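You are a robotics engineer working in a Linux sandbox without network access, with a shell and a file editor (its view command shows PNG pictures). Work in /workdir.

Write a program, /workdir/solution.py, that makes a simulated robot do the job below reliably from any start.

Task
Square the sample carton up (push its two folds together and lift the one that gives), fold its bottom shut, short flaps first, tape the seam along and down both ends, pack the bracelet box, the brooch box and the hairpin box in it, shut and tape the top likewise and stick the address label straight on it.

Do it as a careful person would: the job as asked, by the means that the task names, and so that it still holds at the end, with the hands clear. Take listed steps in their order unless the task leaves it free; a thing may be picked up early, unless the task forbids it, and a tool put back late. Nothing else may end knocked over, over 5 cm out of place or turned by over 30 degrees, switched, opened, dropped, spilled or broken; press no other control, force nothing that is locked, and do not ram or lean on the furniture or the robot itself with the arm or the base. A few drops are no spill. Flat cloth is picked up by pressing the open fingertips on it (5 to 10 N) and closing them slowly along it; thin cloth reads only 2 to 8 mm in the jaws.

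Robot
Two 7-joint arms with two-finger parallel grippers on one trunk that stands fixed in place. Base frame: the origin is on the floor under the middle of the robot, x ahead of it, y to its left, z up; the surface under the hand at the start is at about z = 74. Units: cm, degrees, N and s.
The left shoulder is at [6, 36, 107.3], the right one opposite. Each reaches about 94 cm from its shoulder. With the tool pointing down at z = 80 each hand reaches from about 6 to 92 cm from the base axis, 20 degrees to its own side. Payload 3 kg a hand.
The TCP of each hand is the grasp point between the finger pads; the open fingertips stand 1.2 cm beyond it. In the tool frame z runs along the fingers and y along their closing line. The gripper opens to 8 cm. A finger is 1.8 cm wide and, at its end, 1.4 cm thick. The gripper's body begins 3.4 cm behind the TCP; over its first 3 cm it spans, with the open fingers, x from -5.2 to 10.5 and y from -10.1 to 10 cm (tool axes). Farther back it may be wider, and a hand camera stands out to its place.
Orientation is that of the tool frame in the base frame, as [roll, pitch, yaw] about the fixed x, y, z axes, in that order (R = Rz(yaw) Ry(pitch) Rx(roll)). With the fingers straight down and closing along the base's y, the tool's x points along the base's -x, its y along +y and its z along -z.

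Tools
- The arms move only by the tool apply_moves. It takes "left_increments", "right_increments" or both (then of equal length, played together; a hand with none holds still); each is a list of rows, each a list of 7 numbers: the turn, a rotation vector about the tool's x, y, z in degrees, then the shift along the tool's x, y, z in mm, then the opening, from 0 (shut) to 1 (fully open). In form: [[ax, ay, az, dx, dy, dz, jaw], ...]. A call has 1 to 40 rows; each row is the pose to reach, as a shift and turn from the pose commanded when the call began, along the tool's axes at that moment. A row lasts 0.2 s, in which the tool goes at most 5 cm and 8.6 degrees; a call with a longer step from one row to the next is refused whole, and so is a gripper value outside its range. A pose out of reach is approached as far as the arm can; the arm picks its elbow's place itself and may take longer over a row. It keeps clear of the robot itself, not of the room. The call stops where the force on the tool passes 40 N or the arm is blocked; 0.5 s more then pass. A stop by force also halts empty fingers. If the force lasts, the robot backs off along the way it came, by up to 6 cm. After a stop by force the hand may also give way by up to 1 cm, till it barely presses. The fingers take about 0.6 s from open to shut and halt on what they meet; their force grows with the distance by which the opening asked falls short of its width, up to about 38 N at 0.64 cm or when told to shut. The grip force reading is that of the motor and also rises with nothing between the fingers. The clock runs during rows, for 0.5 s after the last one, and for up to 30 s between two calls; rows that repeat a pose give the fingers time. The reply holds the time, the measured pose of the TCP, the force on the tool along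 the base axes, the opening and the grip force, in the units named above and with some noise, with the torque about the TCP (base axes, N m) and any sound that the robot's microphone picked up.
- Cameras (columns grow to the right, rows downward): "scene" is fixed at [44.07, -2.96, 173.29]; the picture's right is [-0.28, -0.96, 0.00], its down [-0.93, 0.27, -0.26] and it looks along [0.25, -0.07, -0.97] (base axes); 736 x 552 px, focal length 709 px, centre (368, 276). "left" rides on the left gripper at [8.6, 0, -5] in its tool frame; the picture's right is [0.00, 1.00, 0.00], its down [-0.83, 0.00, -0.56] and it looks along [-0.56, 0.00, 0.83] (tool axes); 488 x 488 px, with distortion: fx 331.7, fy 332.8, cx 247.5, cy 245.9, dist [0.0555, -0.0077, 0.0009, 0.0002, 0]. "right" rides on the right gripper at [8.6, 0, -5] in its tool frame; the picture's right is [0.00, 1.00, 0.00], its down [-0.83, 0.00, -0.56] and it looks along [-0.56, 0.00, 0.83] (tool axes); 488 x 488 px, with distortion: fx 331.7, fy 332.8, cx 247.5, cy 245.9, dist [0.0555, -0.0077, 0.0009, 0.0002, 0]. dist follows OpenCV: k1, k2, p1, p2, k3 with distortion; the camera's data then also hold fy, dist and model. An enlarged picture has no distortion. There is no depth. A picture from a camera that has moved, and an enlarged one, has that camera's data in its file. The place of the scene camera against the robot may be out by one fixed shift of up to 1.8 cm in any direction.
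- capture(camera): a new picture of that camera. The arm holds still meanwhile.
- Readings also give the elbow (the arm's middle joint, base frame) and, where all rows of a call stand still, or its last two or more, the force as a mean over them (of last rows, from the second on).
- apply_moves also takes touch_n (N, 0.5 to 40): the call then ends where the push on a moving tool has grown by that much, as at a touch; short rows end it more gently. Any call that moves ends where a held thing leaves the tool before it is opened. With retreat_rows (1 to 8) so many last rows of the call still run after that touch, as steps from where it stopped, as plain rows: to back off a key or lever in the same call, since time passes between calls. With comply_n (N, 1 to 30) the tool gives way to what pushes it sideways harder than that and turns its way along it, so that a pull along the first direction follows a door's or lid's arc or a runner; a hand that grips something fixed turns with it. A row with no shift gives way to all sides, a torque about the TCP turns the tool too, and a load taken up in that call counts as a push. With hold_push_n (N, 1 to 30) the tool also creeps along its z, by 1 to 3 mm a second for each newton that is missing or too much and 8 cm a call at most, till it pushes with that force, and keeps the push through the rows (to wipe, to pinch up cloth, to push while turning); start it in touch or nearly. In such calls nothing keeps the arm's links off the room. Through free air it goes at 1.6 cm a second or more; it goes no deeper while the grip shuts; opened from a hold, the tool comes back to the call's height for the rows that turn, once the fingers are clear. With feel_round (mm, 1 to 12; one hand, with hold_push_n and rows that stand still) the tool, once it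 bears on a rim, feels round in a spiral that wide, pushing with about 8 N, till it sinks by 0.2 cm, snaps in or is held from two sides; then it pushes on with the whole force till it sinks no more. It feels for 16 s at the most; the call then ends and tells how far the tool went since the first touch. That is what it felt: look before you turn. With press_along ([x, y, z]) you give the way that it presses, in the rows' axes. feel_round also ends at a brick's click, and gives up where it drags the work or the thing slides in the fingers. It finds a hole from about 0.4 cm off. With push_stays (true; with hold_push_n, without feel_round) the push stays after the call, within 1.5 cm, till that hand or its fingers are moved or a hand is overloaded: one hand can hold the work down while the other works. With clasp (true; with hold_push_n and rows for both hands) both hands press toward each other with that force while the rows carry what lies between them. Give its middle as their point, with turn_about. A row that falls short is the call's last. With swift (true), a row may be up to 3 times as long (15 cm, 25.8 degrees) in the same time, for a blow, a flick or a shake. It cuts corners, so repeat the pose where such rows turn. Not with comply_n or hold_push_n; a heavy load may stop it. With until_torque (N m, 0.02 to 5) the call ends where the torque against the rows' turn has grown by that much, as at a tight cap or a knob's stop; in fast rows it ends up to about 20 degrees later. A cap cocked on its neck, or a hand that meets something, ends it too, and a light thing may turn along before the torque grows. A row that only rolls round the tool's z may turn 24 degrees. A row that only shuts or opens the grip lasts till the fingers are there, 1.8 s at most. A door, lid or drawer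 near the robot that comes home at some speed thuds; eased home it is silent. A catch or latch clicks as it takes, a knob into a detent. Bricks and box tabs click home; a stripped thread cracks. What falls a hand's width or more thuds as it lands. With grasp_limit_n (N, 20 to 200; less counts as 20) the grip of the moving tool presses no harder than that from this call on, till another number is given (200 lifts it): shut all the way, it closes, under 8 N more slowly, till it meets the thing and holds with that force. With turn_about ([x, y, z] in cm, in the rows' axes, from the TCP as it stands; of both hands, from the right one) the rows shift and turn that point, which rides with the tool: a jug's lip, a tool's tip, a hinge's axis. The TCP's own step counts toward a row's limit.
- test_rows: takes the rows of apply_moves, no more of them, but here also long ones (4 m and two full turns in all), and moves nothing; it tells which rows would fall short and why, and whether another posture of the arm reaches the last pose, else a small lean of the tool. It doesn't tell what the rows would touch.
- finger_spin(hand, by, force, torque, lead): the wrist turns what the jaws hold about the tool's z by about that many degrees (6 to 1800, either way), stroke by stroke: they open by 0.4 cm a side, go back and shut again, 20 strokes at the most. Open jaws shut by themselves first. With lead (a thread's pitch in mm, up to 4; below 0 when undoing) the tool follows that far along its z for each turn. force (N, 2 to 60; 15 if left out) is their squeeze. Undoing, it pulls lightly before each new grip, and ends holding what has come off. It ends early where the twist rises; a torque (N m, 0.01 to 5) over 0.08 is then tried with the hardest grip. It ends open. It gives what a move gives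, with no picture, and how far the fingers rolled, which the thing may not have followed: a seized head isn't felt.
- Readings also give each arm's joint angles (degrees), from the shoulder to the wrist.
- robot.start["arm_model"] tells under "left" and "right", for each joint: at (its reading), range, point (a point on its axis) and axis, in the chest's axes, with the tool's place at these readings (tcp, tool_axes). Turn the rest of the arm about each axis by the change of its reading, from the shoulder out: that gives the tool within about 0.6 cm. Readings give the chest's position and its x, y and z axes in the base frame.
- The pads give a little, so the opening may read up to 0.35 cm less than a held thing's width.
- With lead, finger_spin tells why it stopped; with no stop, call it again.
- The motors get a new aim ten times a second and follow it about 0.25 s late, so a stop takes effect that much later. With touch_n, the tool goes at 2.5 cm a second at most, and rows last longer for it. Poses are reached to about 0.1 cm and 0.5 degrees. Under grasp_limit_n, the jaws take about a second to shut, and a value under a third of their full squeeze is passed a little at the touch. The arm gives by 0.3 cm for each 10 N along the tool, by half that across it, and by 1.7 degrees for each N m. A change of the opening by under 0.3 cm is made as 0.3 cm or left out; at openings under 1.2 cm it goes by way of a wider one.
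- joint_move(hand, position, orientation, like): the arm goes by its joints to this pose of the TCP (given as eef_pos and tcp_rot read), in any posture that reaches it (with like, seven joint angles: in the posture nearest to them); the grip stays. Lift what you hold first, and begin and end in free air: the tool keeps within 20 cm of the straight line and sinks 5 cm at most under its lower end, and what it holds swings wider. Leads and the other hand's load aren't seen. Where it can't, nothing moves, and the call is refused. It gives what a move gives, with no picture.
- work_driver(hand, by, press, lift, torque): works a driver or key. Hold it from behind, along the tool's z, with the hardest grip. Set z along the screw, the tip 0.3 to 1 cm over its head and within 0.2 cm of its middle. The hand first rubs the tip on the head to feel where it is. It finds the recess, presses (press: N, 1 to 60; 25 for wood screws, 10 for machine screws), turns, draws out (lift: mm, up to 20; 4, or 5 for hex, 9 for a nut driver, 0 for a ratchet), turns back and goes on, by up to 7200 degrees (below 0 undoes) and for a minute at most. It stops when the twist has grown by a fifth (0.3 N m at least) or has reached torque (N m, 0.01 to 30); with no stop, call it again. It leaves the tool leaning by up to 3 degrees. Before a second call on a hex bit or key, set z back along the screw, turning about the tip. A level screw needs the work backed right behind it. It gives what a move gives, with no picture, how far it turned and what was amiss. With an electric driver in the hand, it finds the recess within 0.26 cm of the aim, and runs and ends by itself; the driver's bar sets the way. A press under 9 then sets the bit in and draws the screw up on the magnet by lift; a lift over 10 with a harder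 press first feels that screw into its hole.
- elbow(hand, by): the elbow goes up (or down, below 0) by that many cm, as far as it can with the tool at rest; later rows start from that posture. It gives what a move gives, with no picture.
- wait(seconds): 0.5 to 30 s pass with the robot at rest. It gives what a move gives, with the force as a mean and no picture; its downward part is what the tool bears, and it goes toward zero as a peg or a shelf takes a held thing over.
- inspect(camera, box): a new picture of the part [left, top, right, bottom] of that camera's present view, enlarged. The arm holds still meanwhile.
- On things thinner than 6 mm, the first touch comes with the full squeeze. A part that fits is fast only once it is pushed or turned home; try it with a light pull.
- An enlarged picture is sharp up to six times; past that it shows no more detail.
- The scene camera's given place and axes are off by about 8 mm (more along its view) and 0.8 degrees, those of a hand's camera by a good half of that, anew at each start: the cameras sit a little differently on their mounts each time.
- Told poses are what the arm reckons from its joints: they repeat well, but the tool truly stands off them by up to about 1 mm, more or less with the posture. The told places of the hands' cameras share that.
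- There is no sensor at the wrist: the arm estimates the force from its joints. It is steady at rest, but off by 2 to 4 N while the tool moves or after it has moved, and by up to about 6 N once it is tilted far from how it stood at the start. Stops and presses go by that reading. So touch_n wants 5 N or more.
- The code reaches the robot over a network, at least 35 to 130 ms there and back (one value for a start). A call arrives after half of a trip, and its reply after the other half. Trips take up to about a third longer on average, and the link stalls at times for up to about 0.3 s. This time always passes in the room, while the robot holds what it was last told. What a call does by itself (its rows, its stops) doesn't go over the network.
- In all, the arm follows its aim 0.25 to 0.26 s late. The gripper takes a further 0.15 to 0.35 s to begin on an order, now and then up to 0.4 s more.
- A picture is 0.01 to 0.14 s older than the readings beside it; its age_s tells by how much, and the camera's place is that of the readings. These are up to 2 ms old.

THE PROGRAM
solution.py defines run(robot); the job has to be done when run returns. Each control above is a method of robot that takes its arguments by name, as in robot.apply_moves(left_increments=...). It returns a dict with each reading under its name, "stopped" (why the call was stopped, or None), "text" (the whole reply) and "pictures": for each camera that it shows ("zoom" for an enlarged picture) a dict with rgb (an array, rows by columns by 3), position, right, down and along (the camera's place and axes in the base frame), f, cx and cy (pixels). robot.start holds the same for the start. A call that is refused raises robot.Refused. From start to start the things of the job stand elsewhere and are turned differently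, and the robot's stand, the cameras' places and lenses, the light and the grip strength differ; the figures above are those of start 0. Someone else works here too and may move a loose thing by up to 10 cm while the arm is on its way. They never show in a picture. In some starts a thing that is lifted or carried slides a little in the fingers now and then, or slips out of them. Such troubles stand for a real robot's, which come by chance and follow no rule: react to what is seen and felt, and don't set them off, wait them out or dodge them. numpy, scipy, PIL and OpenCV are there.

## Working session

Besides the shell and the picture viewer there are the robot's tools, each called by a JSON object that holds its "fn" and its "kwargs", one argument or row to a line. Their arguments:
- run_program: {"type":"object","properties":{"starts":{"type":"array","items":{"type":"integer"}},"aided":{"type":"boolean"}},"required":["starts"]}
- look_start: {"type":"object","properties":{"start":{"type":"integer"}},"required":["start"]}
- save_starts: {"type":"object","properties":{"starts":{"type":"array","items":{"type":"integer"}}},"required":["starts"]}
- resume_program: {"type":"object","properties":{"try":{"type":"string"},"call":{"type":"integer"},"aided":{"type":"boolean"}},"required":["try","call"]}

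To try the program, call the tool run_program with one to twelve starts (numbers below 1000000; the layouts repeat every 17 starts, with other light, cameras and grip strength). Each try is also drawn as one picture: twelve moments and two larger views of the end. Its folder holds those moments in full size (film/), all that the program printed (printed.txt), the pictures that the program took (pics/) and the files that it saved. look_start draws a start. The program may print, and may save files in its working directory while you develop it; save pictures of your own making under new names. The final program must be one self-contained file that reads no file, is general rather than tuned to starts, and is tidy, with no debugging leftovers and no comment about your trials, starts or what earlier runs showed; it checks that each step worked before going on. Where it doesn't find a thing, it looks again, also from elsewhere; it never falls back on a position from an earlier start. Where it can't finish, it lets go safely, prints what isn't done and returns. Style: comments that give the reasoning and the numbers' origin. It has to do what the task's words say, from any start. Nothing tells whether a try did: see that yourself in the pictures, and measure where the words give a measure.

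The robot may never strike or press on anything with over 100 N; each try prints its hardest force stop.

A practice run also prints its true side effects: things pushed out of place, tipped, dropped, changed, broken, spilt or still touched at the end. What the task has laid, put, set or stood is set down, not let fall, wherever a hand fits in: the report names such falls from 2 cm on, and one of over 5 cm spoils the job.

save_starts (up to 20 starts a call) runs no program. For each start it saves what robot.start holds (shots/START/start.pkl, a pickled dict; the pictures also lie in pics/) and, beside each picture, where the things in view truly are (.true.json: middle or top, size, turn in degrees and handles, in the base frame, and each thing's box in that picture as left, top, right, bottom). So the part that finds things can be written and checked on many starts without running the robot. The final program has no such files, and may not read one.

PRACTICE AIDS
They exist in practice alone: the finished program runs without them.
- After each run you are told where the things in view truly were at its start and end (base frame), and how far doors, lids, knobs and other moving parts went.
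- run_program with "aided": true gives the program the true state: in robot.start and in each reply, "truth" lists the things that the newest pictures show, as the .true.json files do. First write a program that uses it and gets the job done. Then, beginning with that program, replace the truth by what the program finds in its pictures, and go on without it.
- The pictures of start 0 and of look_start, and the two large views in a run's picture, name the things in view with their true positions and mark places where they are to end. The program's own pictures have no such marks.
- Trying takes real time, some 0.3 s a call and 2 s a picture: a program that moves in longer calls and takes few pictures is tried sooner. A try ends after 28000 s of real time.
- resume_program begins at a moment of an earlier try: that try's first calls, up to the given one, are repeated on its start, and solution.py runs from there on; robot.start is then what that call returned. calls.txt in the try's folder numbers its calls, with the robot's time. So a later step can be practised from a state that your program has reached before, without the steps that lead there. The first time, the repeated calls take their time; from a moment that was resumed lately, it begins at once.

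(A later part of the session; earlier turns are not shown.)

```bash
cd /workdir && sed -n 1,330p src/d_job.py
```

```text
# ---------------------------------------------------------------- the job

class Job:
    """The steps. Each looks before it touches and checks what it has done."""

    # With the seam at this heading the right hand can draw the gun along it while the left holds the flaps.
    SEAM = -60
    # With its elbow turned in, the left arm's wrist stays clear of its limits while it pushes on the left end wall.
    ELBOW_IN = [80, 17, -70, 110, 53, 94, -129]

    def __init__(self, robot):
        self.arms = Arms(robot)
        self.eyes = Eyes(self.arms)
        self.troubles = Snag, robot.Refused
        self.carton = self.gun = self.gun_home = self.label = self.leaflet = None
        self.next_carton = None     # what the step in hand is about to make of the carton
        self.boxes = {}             # those on the table
        self.packed = []
        self.creased, self.taped = set(), set()     # the carton's stages in which that has been done
        self.labelled = False
        self.put_down = None        # how to be rid of what a hand holds
        self.flat_place = self.work_place = None

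    # ------------------------------------------------------------ looking round

    def look_round(self, setbacks):
        """Three views from each hand. After a setback they come from other places, and two more cover the table's ends."""
        arms, views = self.arms, []
        shift, turn = ((0, 0), (4, 25), (-4, -20))[setbacks % 3]
        stations = [(50, 36, 114, 0, 16), (60, 46, 110, 90, 0), (66, 30, 108, 155, 0)]
        if setbacks:
            stations = [(50, 42, 114, -100 - turn, 0), (68, 38, 112, -45 - turn, 10)] + stations
        arms.rise(110, *HANDS)
        for x, y, z, yaw, lean in stations:
            # Mirrored about y = -19, the middle of the things' usual spread.
            arms.hop({hand: Pose(vec(x + shift, -19 + side * y, z), tool(X, lean, -direction(-side * (yaw + turn))), OPEN)
                      for hand, side in (('right', -1), ('left', 1))}, z)
            views += self.eyes.look(*HANDS)
        return views

    def take_stock(self, setbacks):
        """Find all the things afresh."""
        eyes, views = self.eyes, self.look_round(setbacks)
        if eyes.table_edges is None:
            eyes.calibrate(views)
        eyes.find_table(views)
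        self.gun = eyes.gun(views, fallen=self.gun_home is not None)
        self.label, self.leaflet = eyes.label(views), eyes.leaflet(views)
        self.find_carton(views)
        self.boxes = {name: eyes.box(name, views) for name in BOXES if name not in self.packed}
        if self.carton.stage == 'lying':
            # The flat carton and the right hand beside it need 25.5 cm from the gun; farther right than
            # y = -26 the left hand would not reach. The standing carton keeps 8 cm to the left of that.
            y = max(self.gun.place(GUN.strokes()[0])[:, 1].max() + 25.5, -26)
            self.flat_place, self.work_place = vec(57, y, 0), vec(55, np.clip(y + 8, -15, -10), 0)

    def find_carton(self, views):
        """Of the states that the carton may be in, take the one that fits best."""
        eyes, found = self.eyes, []
        searches = [functools.partial(eyes.carton, views, k, () if k.stage in self.taped else k.loose)
                    for k in (self.carton, self.next_carton) if k]
        if not self.taped:
            searches += [functools.partial(eyes.lying_carton, views, skew) for skew in (2, 20)[:1 + len(searches)]]
        for search in searches:
            with contextlib.suppress(Snag):
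                found.append(search())
        if not found:
            raise Snag('the carton is not to be seen')
        self.carton, self.next_carton = max(found, key=lambda k: eyes.support(views, k.shape())), None

    def view_carton(self, *loose, hands=HANDS, apart=13):
        """Look at the carton from beyond its ends and measure its place and the angles named as loose."""
        k = self.carton
        z = max(104, k.height + 16)
        goals = {'right': Pose(k.c + apart * k.a + z * Z, upright(k.a), OPEN),
                 'left': Pose(k.c - apart * k.a + z * Z, upright(-k.a), OPEN)}
        self.arms.hop({hand: goal for hand, goal in goals.items() if hand in hands}, z)
        views = self.eyes.look(*hands)
        self.carton, self.next_carton = self.eyes.carton(views, k, loose), None
        return views

    # ------------------------------------------------------------ gift boxes

    def fixtures(self):
        """The feeder with the label's overhang, and the leaflet's front."""
        return [(self.label @ lying_at((1.3, 0, -FEEDER[2] / 2), 0), FEEDER + 2.6 * X),
                (self.leaflet @ PANEL @ lying_at(-5 * Z, 0), (28.2, 42, 10))]

    def open_carton_block(self, c, heading):
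        """The upright carton with its long flaps spread."""
        return (lying_at(c + (TABLE + 8.7) * Z, heading), vec(LONG + 1, WIDE + 2 * FLAP + 1, 17.4))

    def work_blocks(self):
        """The room near the table that the carton, the hands and the gun will sweep."""
        blocks = [patch(self.work_place, self.SEAM, 24, 32), patch(self.work_place, self.SEAM, 50, 8)]
        if self.carton.stage == 'lying':
            blocks += [patch(pose.p, pose.heading, 37, 24.6) for pose in self.drag_way()]
            blocks += [patch(self.flat_place, -90, 48, 24.6), patch(self.flat_place, -90, 61, 4)]    # hands, camera
        return blocks

    @staticmethod
    def box_outline(name, box):
        return box.place(spots(0 * X, *BOXES[name][:2], 5))

    def obstacles(self, name):
        """What stands in the way of a hand that takes this box."""
        blocks = self.fixtures() + [(box, BOXES[other]) for other, box in self.boxes.items() if other != name]
        if self.carton.stage == 'upright':
            blocks.append(self.open_carton_block(self.carton.c, self.carton.heading))
        return blocks

    def solids(self, but=None):
        """Everything on the table, as blocks."""
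        gun = [(self.gun @ pose, size) for pose, size in (HANDLE, GUN_BODY) if but != 'gun']
        boxes = [(box, BOXES[name]) for name, box in self.boxes.items() if name != but]
        return self.fixtures() + gun + boxes + (self.carton.solids() if but != 'carton' else [])

    @staticmethod
    def box_grip(name, end, inset, lean, depth):
        """A hand's pose in the box's axes: `inset` from one end, leaning toward the other, tips `depth` below the lid."""
        length, width, height = BOXES[name]
        return Pose(vec(end * (inset - length / 2), 0, height / 2 + TIP - depth), tool(end * X, lean, end * X),
                    min(OPEN, width + 2.4))

    def room_for(self, hand, pose, blocks):
        arms = self.arms
        return min(clearance(arms.outline(hand, pose), blocks), arms.spare_reach(hand, pose),
                   1 + arms.spare_roll(hand, pose) / 15)

    def packing_grips(self, name):
        """The hand's body is wider than the carton, so the TCP stays 6 cm over its floor.

        The two boxes that go on the floor are held by one end and hang aslant, so that their other end
        reaches down to it. The bracelet box goes on top of them and is held level.
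        """
        inset, lean, depth = (4.0, 0, 1.9) if name == 'bracelet' else (1.3, 20, 1.2)
        return [self.box_grip(name, end, inset, lean, depth) for end in (1, -1)]

    def parking_grips(self, name):
        return [self.box_grip(name, end, BOXES[name][0] / 2 + off, lean, 1.9)
                for lean, off in ((0, 0), (15, 0), (0, -2), (0, 2), (25, 0)) for end in (1, -1)]

    def spot_quality(self, name, box, work):
        """Room left, in cm, for a box that waits here until it is packed."""
        outline = self.box_outline(name, box)
        others = self.obstacles(name)
        room = min(clearance(outline, work), self.eyes.margin(outline).min() - 1, clearance(outline, others) - 2)
        if room > -3:
            others.append(self.open_carton_block(self.work_place, self.SEAM))
            room = min(room, max(self.room_for('left', box @ grip, others) for grip in self.packing_grips(name)))
        return room

    def boxes_in_the_way(self):
        work = self.work_blocks()
        return [name for name, box in self.boxes.items() if self.spot_quality(name, box, work) < 0.5]

    def clear_workplace(self):
        """Move a gift box out of the room that the work on the carton needs."""
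        name = max(self.boxes_in_the_way(), key=lambda name: self.boxes[name].p[1])
        work, blocks = self.work_blocks(), self.obstacles(name)

        def choose(box):
            # The left hand does it if it can; the right one only gets a box part of the way.
            return max(((min(self.room_for(hand, box @ grip, blocks), enough), hand, grip)
                        for hand, enough in (('left', 1.5), ('right', 0.5)) for grip in self.parking_grips(name)), key=first)

        def merit(spot):
            # Up to 2 cm of room count; beyond that, spots far out on the left leave most for the next box.
            return (min(self.spot_quality(name, spot, work), 2) + 3 * min(self.room_for(hand, spot @ grip, blocks) - 1, 0)
                    + 0.02 * spot.p[1] - 1e-4 * angle_between(spot.R, self.boxes[name].R))
        hand, grip = self.take_box(name, choose)
        spot = max((lying_at((x, y, self.boxes[name].p[2]), heading) for x in range(40, 82, 2)
                    for y in range(0, 44 if hand == 'left' else 22, 2) for heading in range(0, 360, 45)), key=merit)
        self.set_box(hand, name, grip, spot)
        self.boxes[name] = self.eyes.box(name, self.eyes.look(hand), spot)

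    def slide(self, hand, way, z):
        """Press the fingertips on something whose top is at about height z and draw it along the table."""
        arms = self.arms
        arms.go(hand, [way[0] + 5 * Z, way[0] + 0.8 * Z])
        if not arms.go(hand, way[0].at_height(z + TIP - 0.8), step=0.12, touch_n=6):
            raise Snag('there is nothing under the fingertips')
        arms.shift(hand, -0.25 * Z)      # 8 N, at the arm's 0.3 cm per 10 N
        arms.go(hand, [pose.at_height(arms.aim[hand].p[2]) for pose in way[1:]], step=1, turn=2)
        arms.shift(hand, 5 * Z)

    def nudge(self, point, shift, blocks, gap=0.6):
        """Slide a thing by this point of its top, with the hand and in the way that has most room."""
        options = [(hand, Pose(point + TIP * Z, tool(direction(yaw), lean, direction(yaw)), gap))
                   for lean in (0, 15, -15, -25, 30, 45) for hand in HANDS for yaw in range(0, 360, 20)]
        hand, pose = max(options, key=lambda option: min(2, *(self.room_for(option[0], option[1] + d, blocks) for d in (0, shift))))
        self.arms.park(OTHER[hand])
        self.arms.hop({hand: pose + 8 * Z}, max(102, self.carton.height + 14))
        self.slide(hand, [pose, pose + shift], point[2])

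    def free_box(self, name, choose):
        """Slide a box by its lid away from what leaves the hand no room to grasp it."""
        box, blocks = self.boxes[name], self.obstacles(name)
        near = blocks + [(pose + 1 * Z, size) for pose, size in self.carton.shape().blocks]

        def merit(shift):
            outlines = np.vstack([self.box_outline(name, box + t * shift) for t in (0.5, 1)])
            return min(choose(box + shift)[0], 1.5, 2 + 3 * clearance(outlines, near), self.eyes.margin(outlines).min())
        shift = max((d * direction(heading) for d in (4, 7, 10) for heading in range(0, 360, 30)), key=merit)
        self.nudge(box.p + BOXES[name][2] / 2 * Z, shift, blocks)
        self.boxes[name] = box + shift

    def take_box(self, name, choose):
        """Look at a box from above and grasp it as `choose` says (room to spare, hand, grip)."""
        arms = self.arms
        for attempt in range(5):
            if choose(self.boxes[name])[0] < 0.4 and attempt < 2:
                self.free_box(name, choose)
            _, hand, grip = choose(self.boxes[name])
            pose = self.boxes[name] @ grip
            high = max(102, self.carton.height + 14)
            if np.linalg.norm(level(arms.aim[hand].p - pose.p)) > 12 or angle_between(arms.aim[hand].R, pose.R) > 30:
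                if self.carton.stage != 'upright' or np.linalg.norm(level(arms.aim[OTHER[hand]].p - pose.p)) < 30:
                    arms.park(OTHER[hand])
                arms.hop({hand: pose.at_height(high)}, high)
            arms.go(hand, pose + 11 * Z, settle=2)
            was, self.boxes[name] = self.boxes[name], self.eyes.box(name, self.eyes.look(hand), self.boxes[name])
            if np.linalg.norm(self.boxes[name].p - was.p) > 1 or angle_between(self.boxes[name].R, was.R) > 10:
                continue
            pose = self.boxes[name] @ grip
            arms.go(hand, pose + 3.5 * Z)
            if not arms.go(hand, pose, step=0.4, touch_n=8):
                arms.grip(hand, 0, grasp_limit_n=20)
                if abs(arms.width(hand) - BOXES[name][1]) < 0.6:
                    self.put_down = functools.partial(self.set_box, hand, name, grip, self.boxes[name])
                    return hand, grip
                arms.grip(hand, grip.gap)
            arms.shift(hand, 11 * Z)
        raise Snag(f'could not grasp the {name} box')

    def carry_box(self, hand, name, grip, goal):
        self.arms.carry(hand, goal + 3 * Z, grip.inverse().place(box_shape(name).strokes()[0]), self.solids(but=name))

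    def set_box(self, hand, name, grip, spot):
        arms, pose = self.arms, spot @ grip
        self.carry_box(hand, name, grip, pose)
        arms.go(hand, pose.opened(0) + 2 * Z)
        arms.go(hand, pose.opened(0) + (-0.3 * Z), step=0.25, touch_n=6)
        self.put_down = None
        arms.grip(hand, pose.gap)
        arms.go(hand, pose + 11 * Z, settle=2)

    def pack(self):
        """Brooch and hairpin box go side by side on the floor, the bracelet box across them.

        So all stay about 1 cm clear of the short flaps, which swing down past level when they are creased.
        """
        arms = self.arms
        # The TCP's place along a and n, its height, and the camera's heading from a.
        places = {'brooch': (1.9, -2.0, 80.8, 194), 'hairpin': (-2.9, 2.4, 80.8, 10), 'bracelet': (0, 1.25, 81.0, -90)}
        name = next(name for name in places if name not in self.packed)
        along, across, z, turn = places[name]

        def choose(box):
            return max(((self.room_for('left', box @ grip, self.obstacles(name)), 'left', grip)
                        for grip in self.packing_grips(name)), key=first)

        def goal():
            k = self.carton
            return Pose(k.c + along * k.a + across * k.n + z * Z, upright(direction(k.heading + turn)))
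        self.view_carton(hands=['right'], apart=24)
        _, grip = self.take_box(name, choose)
        self.carry_box('left', name, grip, goal())
        self.carton = self.eyes.carton(self.eyes.look(*HANDS), self.carton)
        arms.go('left', [goal().at_height(arms.aim['left'].p[2]), goal() + 4 * Z], step=2)
        if arms.go('left', goal(), step=0.4, touch_n=8) and arms.pose('left').p[2] > z + 1.5:
            raise Snag(f'the {name} box does not go into the carton')
        self.put_down = None
        arms.grip('left', BOXES[name][1] + 0.5)
        arms.go('left', goal().at_height(100), settle=2)
        self.check_packed(name, self.eyes.look('left'))

    def check_packed(self, name, views):
        k = self.carton
        plan, share = self.eyes.shares(views, name, TABLE + 5)
        inside = (np.abs((plan.points - k.c) @ np.column_stack([k.a, k.n])) < (LONG / 2, WIDE / 2)).all(axis=2)
        # A lid has 40 square cm; a third of that must show.
        if share[inside].sum() * plan.step ** 2 < 13:
            raise Snag(f'the {name} box is not in the carton')
        self.packed.append(name)
        self.boxes.pop(name, None)

    # ------------------------------------------------------------ setting the carton up

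    def drag_way(self):
        """Poses of the flat carton on a way to its place that passes gun, feeder and leaflet."""
        k = self.carton
        start, change = vec(*k.c[:2], k.heading), vec(*(self.flat_place - k.c)[:2], wrap(-90 - k.heading))
        things = np.vstack([self.gun.place(GUN.strokes()[0]), self.label.place(FED_LABEL.strokes()[0]),
                            self.leaflet.place(np.linspace(-21 * Y, 21 * Y, 22))])

        def way(via):
            shares = np.vstack([np.linspace((0, 0, 0), via, 5), np.linspace(via, (1, 1, 1), 5)[1:]])
            return [lying_at((x, y, 0), heading) for x, y, heading in start + shares * change]

        def merit(via):
            room = min(clearance(things, [patch(pose.p, pose.heading, 37, 24.6) for pose in way(via)]), 1.5)
            return room - 0.1 * np.linalg.norm(np.subtract(via, 0.5))
        return way(max(itertools.product((0, 0.5, 1, 1.2), (0, 0.5, 1), (0, 0.5, 1)), key=merit))

    def drag_flat(self):
        """Slide the flat carton, under two fingertips, to where both hands reach its folds."""
        arms = self.arms
        arms.park('left')
        for attempt in range(7):
            k = self.carton
            arms.hop({'right': Pose(k.c - 6 * X + 104 * Z, upright(-X), OPEN)}, 104)
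            k = self.carton = self.eyes.carton(self.eyes.look('right'), k)
            if self.lies_in_place(1.5, 4) or self.boxes_in_the_way():
                return
            # The wrist takes 70 degrees in one go, half of them to either side.
            way = [pose for pose in self.drag_way() if abs(wrap(pose.heading - k.heading)) < 71]
            turn = wrap(way[-1].heading - k.heading)
            touch = Pose(3 * X + (k.height + TIP) * Z, upright(-direction(-turn / 2 - k.heading)))
            self.slide('right', [pose @ touch for pose in way], TABLE + 1.2)
            self.carton = replace(k, c=way[-1].p, heading=way[-1].heading)
        raise Snag('the flat carton does not follow the fingers')

    def lies_in_place(self, distance, angle):
        return np.linalg.norm(self.carton.c - self.flat_place) < distance and abs(wrap(self.carton.heading + 90)) < angle

    def open_tube(self):
        """Push the two folds together and lift the right one, which gives, until the creases have taken a set."""
```

```bash
cd /workdir && sed -n 330,660p src/d_job.py
```

```text
        """Push the two folds together and lift the right one, which gives, until the creases have taken a set."""
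        arms = self.arms
        self.view_carton()
        if not self.lies_in_place(2.5, 7):
            return
        k = self.carton
        h, R = k.a, upright(-k.a)
        # The left fingertips reach down to the table; the right ones meet only the upper layer's edge.
        def beside(distance, up=0):
            return {'right': Pose(k.c + distance * h + (76 + up) * Z, R, 4.8),
                    'left': Pose(k.c - distance * h + (75.25 + up) * Z, R, 4.8)}
        arms.hop(beside(21.3, 4), 100)
        arms.move(beside(21.3), step=1)
        if not arms.move(beside(18), step=0.3, touch_n=8):
            raise Snag('the folds are not between the hands')
        fold = level(arms.pose('left').p + arms.pose('right').p) / 2 - 18.5 * h + TABLE * Z

        # A TCP is 0.8 cm from the fold that it touches; 0.8 cm further in, the hands push with 20 N.
        def right(angle, squeeze, up):
            corner = fold + 22 * h + CARD * Z + 15 * (cosd(angle) * h + sind(angle) * Z)
            return Pose(corner + (0.8 - squeeze + CARD * sind(angle)) * h + up * Z, R)

        def left(angle, squeeze, lean):
            back = CARD * sind(angle) + 0.8 * cosd(lean) + 0.9 * sind(lean) - squeeze
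            return Pose(fold - back * h + (0.05 + TIP * cosd(lean) + 0.6 * sind(lean)) * Z, tool(h, lean, -h))
        # The wall's angle, the squeeze, the left hand's lean away from the rising wall, the right TCP over its fold.
        arc = ((2, .8, 0, 1.12), (6, .8, 0, 1.12), (14, .8, 0, 1.1), (22, .4, 0, 1.0), (35, .25, 5, .7),
               (45, .25, 12, .5), (55, .25, 20, .3), (68, .25, 21, .3))
        for part, step in ((arc[:1], 0.3), (arc[1:], 0.6)):
            arms.move({'right': [right(angle, squeeze, up) for angle, squeeze, _, up in part],
                       'left': [left(angle, squeeze, lean) for angle, squeeze, lean, _ in part]},
                      step=step, turn=2, settle=2)
        arms.go('right', [right(angle, -0.3, 1) for angle in (55, 45, 35, 25)] + [right(20, -2, 1)], step=0.7)
        arms.move({'left': arms.aim['left'] + (10 * Z - 2 * h), 'right': arms.aim['right'] + 10 * Z})
        self.carton = replace(k, c=level(fold) + 18 * h, skew=20)
        self.view_carton('skew')
        if self.carton.skew < 10:
            raise Snag('the carton has not opened')

    def stand_tube(self):
        """Take the upper bottom flap by its edge; the tube then hangs bottom up and is stood on its top flaps."""
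        arms, k = self.arms, self.carton
        e = k.n
        # 1 cm right of the tube's middle, so that it hangs level.
        edge = k.c + 1 * k.a - (WALL / 2 + FLAP) * e + (k.height + 0.8) * Z

        def at(inward, z, lean, gap):
            return Pose(level(edge) + inward * e + z * Z, tool(e, lean, -k.a), gap)
        arms.park('right', high=104)
        arms.hop({'left': at(-2, edge[2], 45, OPEN)}, 100)
        arms.go('left', at(3.3, edge[2], 45, OPEN), step=1)
        arms.go('left', [at(3.3, 84, 55, 4), at(3.0, 87, 60, 1.6)], step=1, turn=3)
        arms.grip('left', 0)
        if not 0.05 < arms.width('left') < 0.8:
            raise Snag('the flap is not between the fingers')
        a, n, skew = direction(self.SEAM), direction(self.SEAM + 90), 28
        goal = Pose(self.work_place + WIDE / 2 * n - 6 * a, upright(-a))
        standing = Carton(self.work_place + WIDE / 2 * (n - direction(self.SEAM + skew)), self.SEAM, 'bottom up', skew)
        self.next_carton, self.put_down = standing, functools.partial(self.lower, 'left')
        arms.go('left', [at(8, 97, 30, None), goal.at_height(101)], step=2, turn=4)
        self.lower('left')
        arms.grip('left', 2)
        arms.shift('left', 7 * Z)
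        self.carton = standing
        self.view_carton('skew')

    def lower(self, *hands):
        """Bring the held carton straight down until it stands."""
        arms, self.put_down = self.arms, None
        drop = min(arms.aim[hand].p[2] for hand in hands) - TABLE - 4
        arms.move({hand: arms.aim[hand] + (-drop * Z) for hand in hands}, step=0.3, touch_n=6)

    def push_short_flap(self, hand, k, aside):
        """Fold a bottom short flap in with open jaws, then stay behind its wall as a fence."""
        m = k.inward(hand)
        hinge = k.c - 11 * m + k.rim * Z

        def at(inward, up, lean):
            return Pose(hinge + aside * k.n + inward * m + up * Z, tool(m, lean, -Z), OPEN)
        self.arms.go(hand, [at(-1.8, -0.5, 48), at(-1.8, 4, 52), at(0.8, 3.6, 62), at(2, 2, 63), at(2, 0.6, 55),
                            at(2, 0.2, 52), at(1.8, -0.3, 48)], step=0.7, turn=3)
        self.arms.wait(4)
        self.arms.go(hand, [at(1.5, 3.5, 50), at(-3, 3, 50), at(-3, -2, 50), at(-1.8, -2, 50)], step=1.5)

    def square_up(self):
        """The right hand holds the far wall by its flap, the left swings the end wall square and a little past.

        The tube would spring back; the first short flap, once it is in, keeps it square.
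        """
        arms, was = self.arms, self.carton
        a, n = was.a, was.n
        k = replace(was, c=was.c + WIDE / 2 * (direction(was.heading + was.skew) - n), skew=90)
        pinch = Pose(k.c + WIDE / 2 * n + 2 * a + (k.height - 1.7) * Z, tool(-a, 25, Z), 2.4)

        def wall(angle, off=0):
            along, normal = -direction(k.heading + angle), direction(k.heading + angle - 90)
            corner = k.c + 7.5 * n - 11 * a
            return Pose(corner + 7.2 * along - (1.8 + off) * normal + (k.rim - 2.2) * Z, tool(normal, 45, -Z), OPEN)
        arms.hop({'left': wall(was.skew, 3.5).at_height(108), 'right': pinch + (5 * Z + 2 * a)}, 110, {'left': self.ELBOW_IN})
        arms.go('right', pinch, step=1)
        arms.grip('right', 0)
        if not 0.05 < arms.width('right') < 0.8:
            raise Snag('the far flap is not between the fingers')
        arms.go('left', wall(was.skew, 3.5))
        arms.go('left', [wall(angle) for angle in np.linspace(was.skew, 108, 9)], step=1, turn=3)
        arms.wait(6)
        arms.go('left', [wall(100), wall(90)], step=1, turn=3)
        self.push_short_flap('left', k, 0.4)
        arms.grip('right', 2.4)
        arms.hop({'right': Pose(k.c + 14.5 * a + k.rim * Z, tool(-a, 48, -Z), OPEN)}, 110)
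        self.push_short_flap('right', k, 0)
        arms.move({hand: arms.aim[hand] + (-3 * k.inward(hand)) for hand in HANDS})
        self.carton = replace(k, skew=87.4).folded(left=65, right=65)
        self.view_carton(*SHORT_FLAPS)

    def stands_in_place(self):
        return np.linalg.norm(self.carton.c - self.work_place) < 3.5 and abs(wrap(self.carton.heading - self.SEAM)) < 6

    def slide_carton(self, to=None):
        """Take the standing carton between the hands by its end walls and slide it, as a rule back to the workplace."""
        arms = self.arms
        self.view_carton()
        k = self.carton
        goal = replace(k, c=self.work_place, heading=self.SEAM) if to is None else replace(k, c=to)

        def both(k, off):
            return {hand: tip_at(k.c - (11.36 + off) * k.inward(hand) + (k.rim - 2.5) * Z, tool(k.inward(hand), 50, -Z), -0.9, OPEN)
                    for hand in HANDS}
        arms.hop(both(k, 2.5), 106, {'left': self.ELBOW_IN})
        arms.move(both(k, -0.25), step=0.5)      # about 6 N
        way = [both(replace(k, c=k.c + t * (goal.c - k.c), heading=k.heading + t * wrap(goal.heading - k.heading)), -0.25)
               for t in np.linspace(0, 1, 9)]
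        self.next_carton = goal
        arms.move({hand: [poses[hand] for poses in way] for hand in HANDS}, step=1, turn=3, settle=2)
        arms.move(both(goal, 3), step=0.7)
        self.carton = goal
        self.view_carton()

    # ------------------------------------------------------------ flaps

    def crease_short_flaps(self):
        """Fold both short flaps so far past level that they rest there.

        A crease keeps about two thirds of the angle that it is held at for some seconds. Each hand
        straddles an end wall and closes its inner finger on it, with the flap in between. The top flaps
        come from farther back and lack the walls' friction, so they are pressed closer.
        """
        arms, k = self.arms, self.carton
        closest = 1.3 if k.stage == 'bottom up' else 1.0

        def both(inner, up, gap=OPEN):
            poses = {}
            for hand in ('right', 'left'):
                m = k.inward(hand)
                # The cameras are on the near side, turned outward a little to clear each other.
                camera = -k.n * cosd(12) - m * sind(12)
                poses[hand] = Pose(k.c + (inner - gap / 2 - 11) * m + (k.rim + up) * Z, tool(m, 8, camera), gap)
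            return poses

        def follow(*points, **options):
            poses = [both(*point) for point in points]
            arms.move({hand: [pose[hand] for pose in poses] for hand in HANDS}, **options)
        if min(k.flaps[side] for side in SHORT_FLAPS) < 40:
            arms.hop(both(-2.8, 4.2), k.rim + 20)
            follow((-0.5, 4.0), (1.4, 3.4), (2.4, 2.0), step=0.8)
        else:
            arms.hop(both(2.4, 6), k.rim + 20)
        follow((2.4, -2.2), step=0.8, settle=2)
        follow((1.3, -2.2, 3.2), (closest, -2.2, 2 * closest + 0.6), step=0.8, settle=6)
        arms.wait(8)
        follow((2.3, -2.2), step=1, settle=5)
        follow((2.3, 6), step=1, settle=3)
        self.carton = k.folded(left=100, right=100)
        self.view_carton(*SHORT_FLAPS)
        if min(self.carton.flaps[side] for side in SHORT_FLAPS) < 86:
            raise Snag('a short flap has sprung back')
        self.creased.add(k.stage)

    def spread_long_flaps(self):
        """Bend the long flaps outward, far past where they should rest, to make room for a hand."""
        arms = self.arms
        k = self.carton

        def both(angle, lean, inward=0, up=0):
            poses = {}
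            for hand, side in (('right', 'near'), ('left', 'far')):
                m = k.inward(side)
                poses[hand] = tip_at(k.on_flap(side, angle, 5.5, 1) + (inward + 0.18) * m + up * Z, tool(m, lean, -m), 0.9, OPEN)
            return poses
        arms.hop(both(0, 25, 2, 4), 107)
        way = [both(0, 25, 2)] + [both(*step) for step in (
            (0, 25), (-20, 25), (-40, 25), (-60, 15), (-80, 8), (-100, 0), (-115, 0), (-130, 0))]
        arms.move({hand: [poses[hand] for poses in way] for hand in HANDS}, step=0.8, settle=2)
        arms.move(both(-60, 0, 0, 4))
        self.carton = k.folded(near=-75, far=-75)
        self.view_carton(*LONG_FLAPS)

    @staticmethod
    def behind_flap(k, side, angle, along, out=4.8):
        """Open jaws on the outside of a long flap. They grip too well to slide, so they follow its arc."""
        m = k.inward(side)
        lean = float(np.interp(angle, (-30, 0, 90), (20, 25, 38)))
        R = tool(m, lean, -Z)
        if angle < -lean:       # the flap's edge lies on the fingers' sides
            point = k.on_flap(side, angle, FLAP, -1) + (FLAP - out) * R[:, 2]
        else:
            point = k.on_flap(side, angle, out, -1)
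        return tip_at(point + along * k.a, R, float(np.interp(angle + lean, (70, 110), (-0.9, 0.9))), OPEN)

    def shut_long_flaps(self):
        """Shut both long flaps, one under each hand, then hold both down with the left hand alone."""
        arms, k = self.arms, self.carton
        sides = {'right': 'near', 'left': 'far'}

        def both(angle):
            return {'right': self.behind_flap(k, 'near', angle, 5.5), 'left': self.behind_flap(k, 'far', angle, 0)}
        start = min(k.flaps[side] for side in LONG_FLAPS) - 5
        outside = {hand: pose + (-2.5 * k.inward(sides[hand])) for hand, pose in both(start).items()}
        arms.hop(outside, k.rim + 18)
        way = [both(angle) for angle in np.linspace(start, 90, math.ceil((90 - start) / 15) + 1)]
        # A short flap that stands too high would jam them, and would then have to be creased again.
        self.creased.discard(k.stage)
        arms.move({hand: [poses[hand] for poses in way] for hand in HANDS}, step=0.8, settle=2)
        self.creased.add(k.stage)
        self.carton = k.folded(near=40, far=40)
        arms.move({hand: pose + (-0.45 * Z) for hand, pose in both(90).items()}, step=0.3)
        arms.wait(8)

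        # The left hand lets its flap rise and comes back from the left end, a finger on either side of the seam.
        def straddle(angle):
            return tip_at(k.on_flap('far', angle, 6, -1) - 8 * k.a - 1.7 * k.n, tool(k.a, 20, -k.a), 0.9, 3.4)
        back = [both(angle)['left'] for angle in (75, 60, 45, 30, 15)]
        arms.go('left', back + [back[-1] + (6 * Z + k.n)], step=1.5)
        arms.hop({'left': straddle(10) + 3 * Z}, k.rim + 18)
        arms.go('left', [straddle(angle) for angle in (10, 25, 40, 55, 70, 80, 90)], step=0.8)
        arms.shift('left', -0.6 * Z, step=0.3, settle=2)
        arms.go('right', [arms.aim['right'] + 1.5 * Z, arms.aim['right'] + (8 * Z - 5 * k.n)])
        self.carton, self.next_carton = k.folded(near=90, far=90), self.carton
        self.view_carton(hands=['right'], apart=18)

    # ------------------------------------------------------------ the tape gun

    def gun_ready(self):
        """Whether the gun lies so that the right hand can take it for taping."""
        gun = self.gun
        return (gun_rest(gun) == 'plate down' and abs(gun.heading) < 40 and gun.p[0] > 40 and gun.p[1] < -44
                and self.arms.spare_reach('right', gun @ gun_grip()) > 0)

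    def gun_in_place(self):
        return np.linalg.norm(self.gun.p - self.gun_home.p) < 2.5 and angle_between(self.gun.R, self.gun_home.R) < 10

    def grasp_handle(self, grip):
        """Look at the gun from above, again if it has moved, and shut the jaws on its handle."""
        arms = self.arms
        for attempt in range(4):
            arms.go('right', arms.within_reach('right', self.gun @ grip + 11 * Z), settle=2)
            was, self.gun = self.gun, self.eyes.gun(self.eyes.look('right'), self.gun)
            pose = self.gun @ grip
            if np.linalg.norm(self.gun.p - was.p) < 1.5:
                arms.go('right', pose + 4.5 * Z)
                if not arms.go('right', pose + 1.1 * Z, step=0.5, touch_n=8):
                    break
        else:
            raise Snag("the fingers do not get down beside the gun's handle")
        arms.go('right', pose, step=0.3)
        arms.grip('right', 0, grasp_limit_n=200)
        if not 1.7 < arms.width('right') < 3.6:       # it measures 2.2 by 3.1
            raise Snag("the gun's handle is not between the fingers")

    def take_gun(self):
        # Leaning 2 degrees more and 0.2 cm deeper than it will hold it, the hand presses on the handle's tail.
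        grip = Pose(vec(5.3, 0, -0.15), tool(X, 29, X), 4.8)
        pose = self.gun @ grip
        # Elbow out and wrist turned over: from the usual posture the last joint would not go far enough.
        bearing = heading_of(pose.p - SHOULDER['right'])
        self.arms.hop({'right': pose + 18 * Z}, 104, {'right': [bearing - 50, 45, 38, 120, -90, 10, bearing - 120 - self.gun.heading]})
        self.grasp_handle(grip)
        self.gun_home = self.gun_home or self.gun

    def gun_way(self, gun, grip):
        """The hand's way, in three legs, from just over a lying gun to upright beyond the carton's right end.

        The gun is heavy and might slip, so it stays 4.5 cm over the table, just enough to pass a gift box.
        It is drawn back from the leaflet before it swings round.
        """
        k, start = self.carton, (gun @ grip).p
        stations = [(*start[:2], gun.heading, 0), (min(start[0], 57), max(start[1], -68), gun.heading, 27),
                    (58, -52, k.heading - 45, 35), (*(k.c + 25 * k.a)[:2], k.heading - 90, 90)]

        def pose(x, y, heading, pitch):
            R = turned(Z, heading) @ turned(Y, pitch)
            return Pose(vec(x, y, TABLE + 4.5 + (R @ (grip.p - NOSE_TIP))[2]), R @ grip.R)
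        return [[pose(*values) for values in np.linspace(a, b, 6)] for a, b in itertools.pairwise(stations)]

    def carry_gun(self, legs):
        for leg in legs:
            self.arms.lower_elbow('right', 112)
            self.arms.go('right', leg)

    def lay_gun(self, grip, legs):
        """Take the held gun along a way and lay it down where it was first taken from."""
        arms, pose = self.arms, self.gun_home @ grip
        self.put_down = None
        self.carry_gun(legs)
        arms.go('right', pose + 1.5 * Z)
        arms.go('right', pose + (-1 * Z), step=0.3, touch_n=5)
        arms.grip('right', 4.8)
        arms.go('right', pose.opened(4.8) + 18 * Z, settle=2)
        self.gun = self.eyes.gun(self.eyes.look('right'), self.gun_home)

    def put_gun_back(self):
        self.arms.park('left')
        self.take_gun()
        self.arms.shift('right', 4.5 * Z, step=1.5)
        self.lay_gun(gun_grip(), [[self.gun_home @ gun_grip() + 4.5 * Z]])

    def tail_grip(self, gun):
        """The roomiest way to take a gun by the tail of its handle: room to spare, the camera's side, the hand's pose."""
        u, tail = unit(level(gun.R[:, 0])), gun.place(TAIL)
        tail[2] = max(tail[2], TABLE + TIP + 0.5)
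        others, own = self.solids(but='gun'), [(gun @ pose, size) for pose, size in (HANDLE, GUN_BODY)]

        def room(pose):
            hand = self.arms.outline('right', pose)
            return min(self.room_for('right', pose, others), 2 * clearance(hand, own), 6 * (hand[:, 2].min() - TABLE), 2)
        poses = [(side, Pose(tail, tool(u, lean, side * u), 4.8)) for lean in (10, 0, 20, -10, 30, -25, 40) for side in (-1, 1)]
        return max(((room(pose), side, pose) for side, pose in poses), key=first)

    def gun_room(self, gun):
        """Room round a fallen gun and for the hand that is to lift it."""
        return min(clearance(gun.place(GUN_OUTLINE), self.solids(but='gun')) - 1, self.tail_grip(gun)[0])
```

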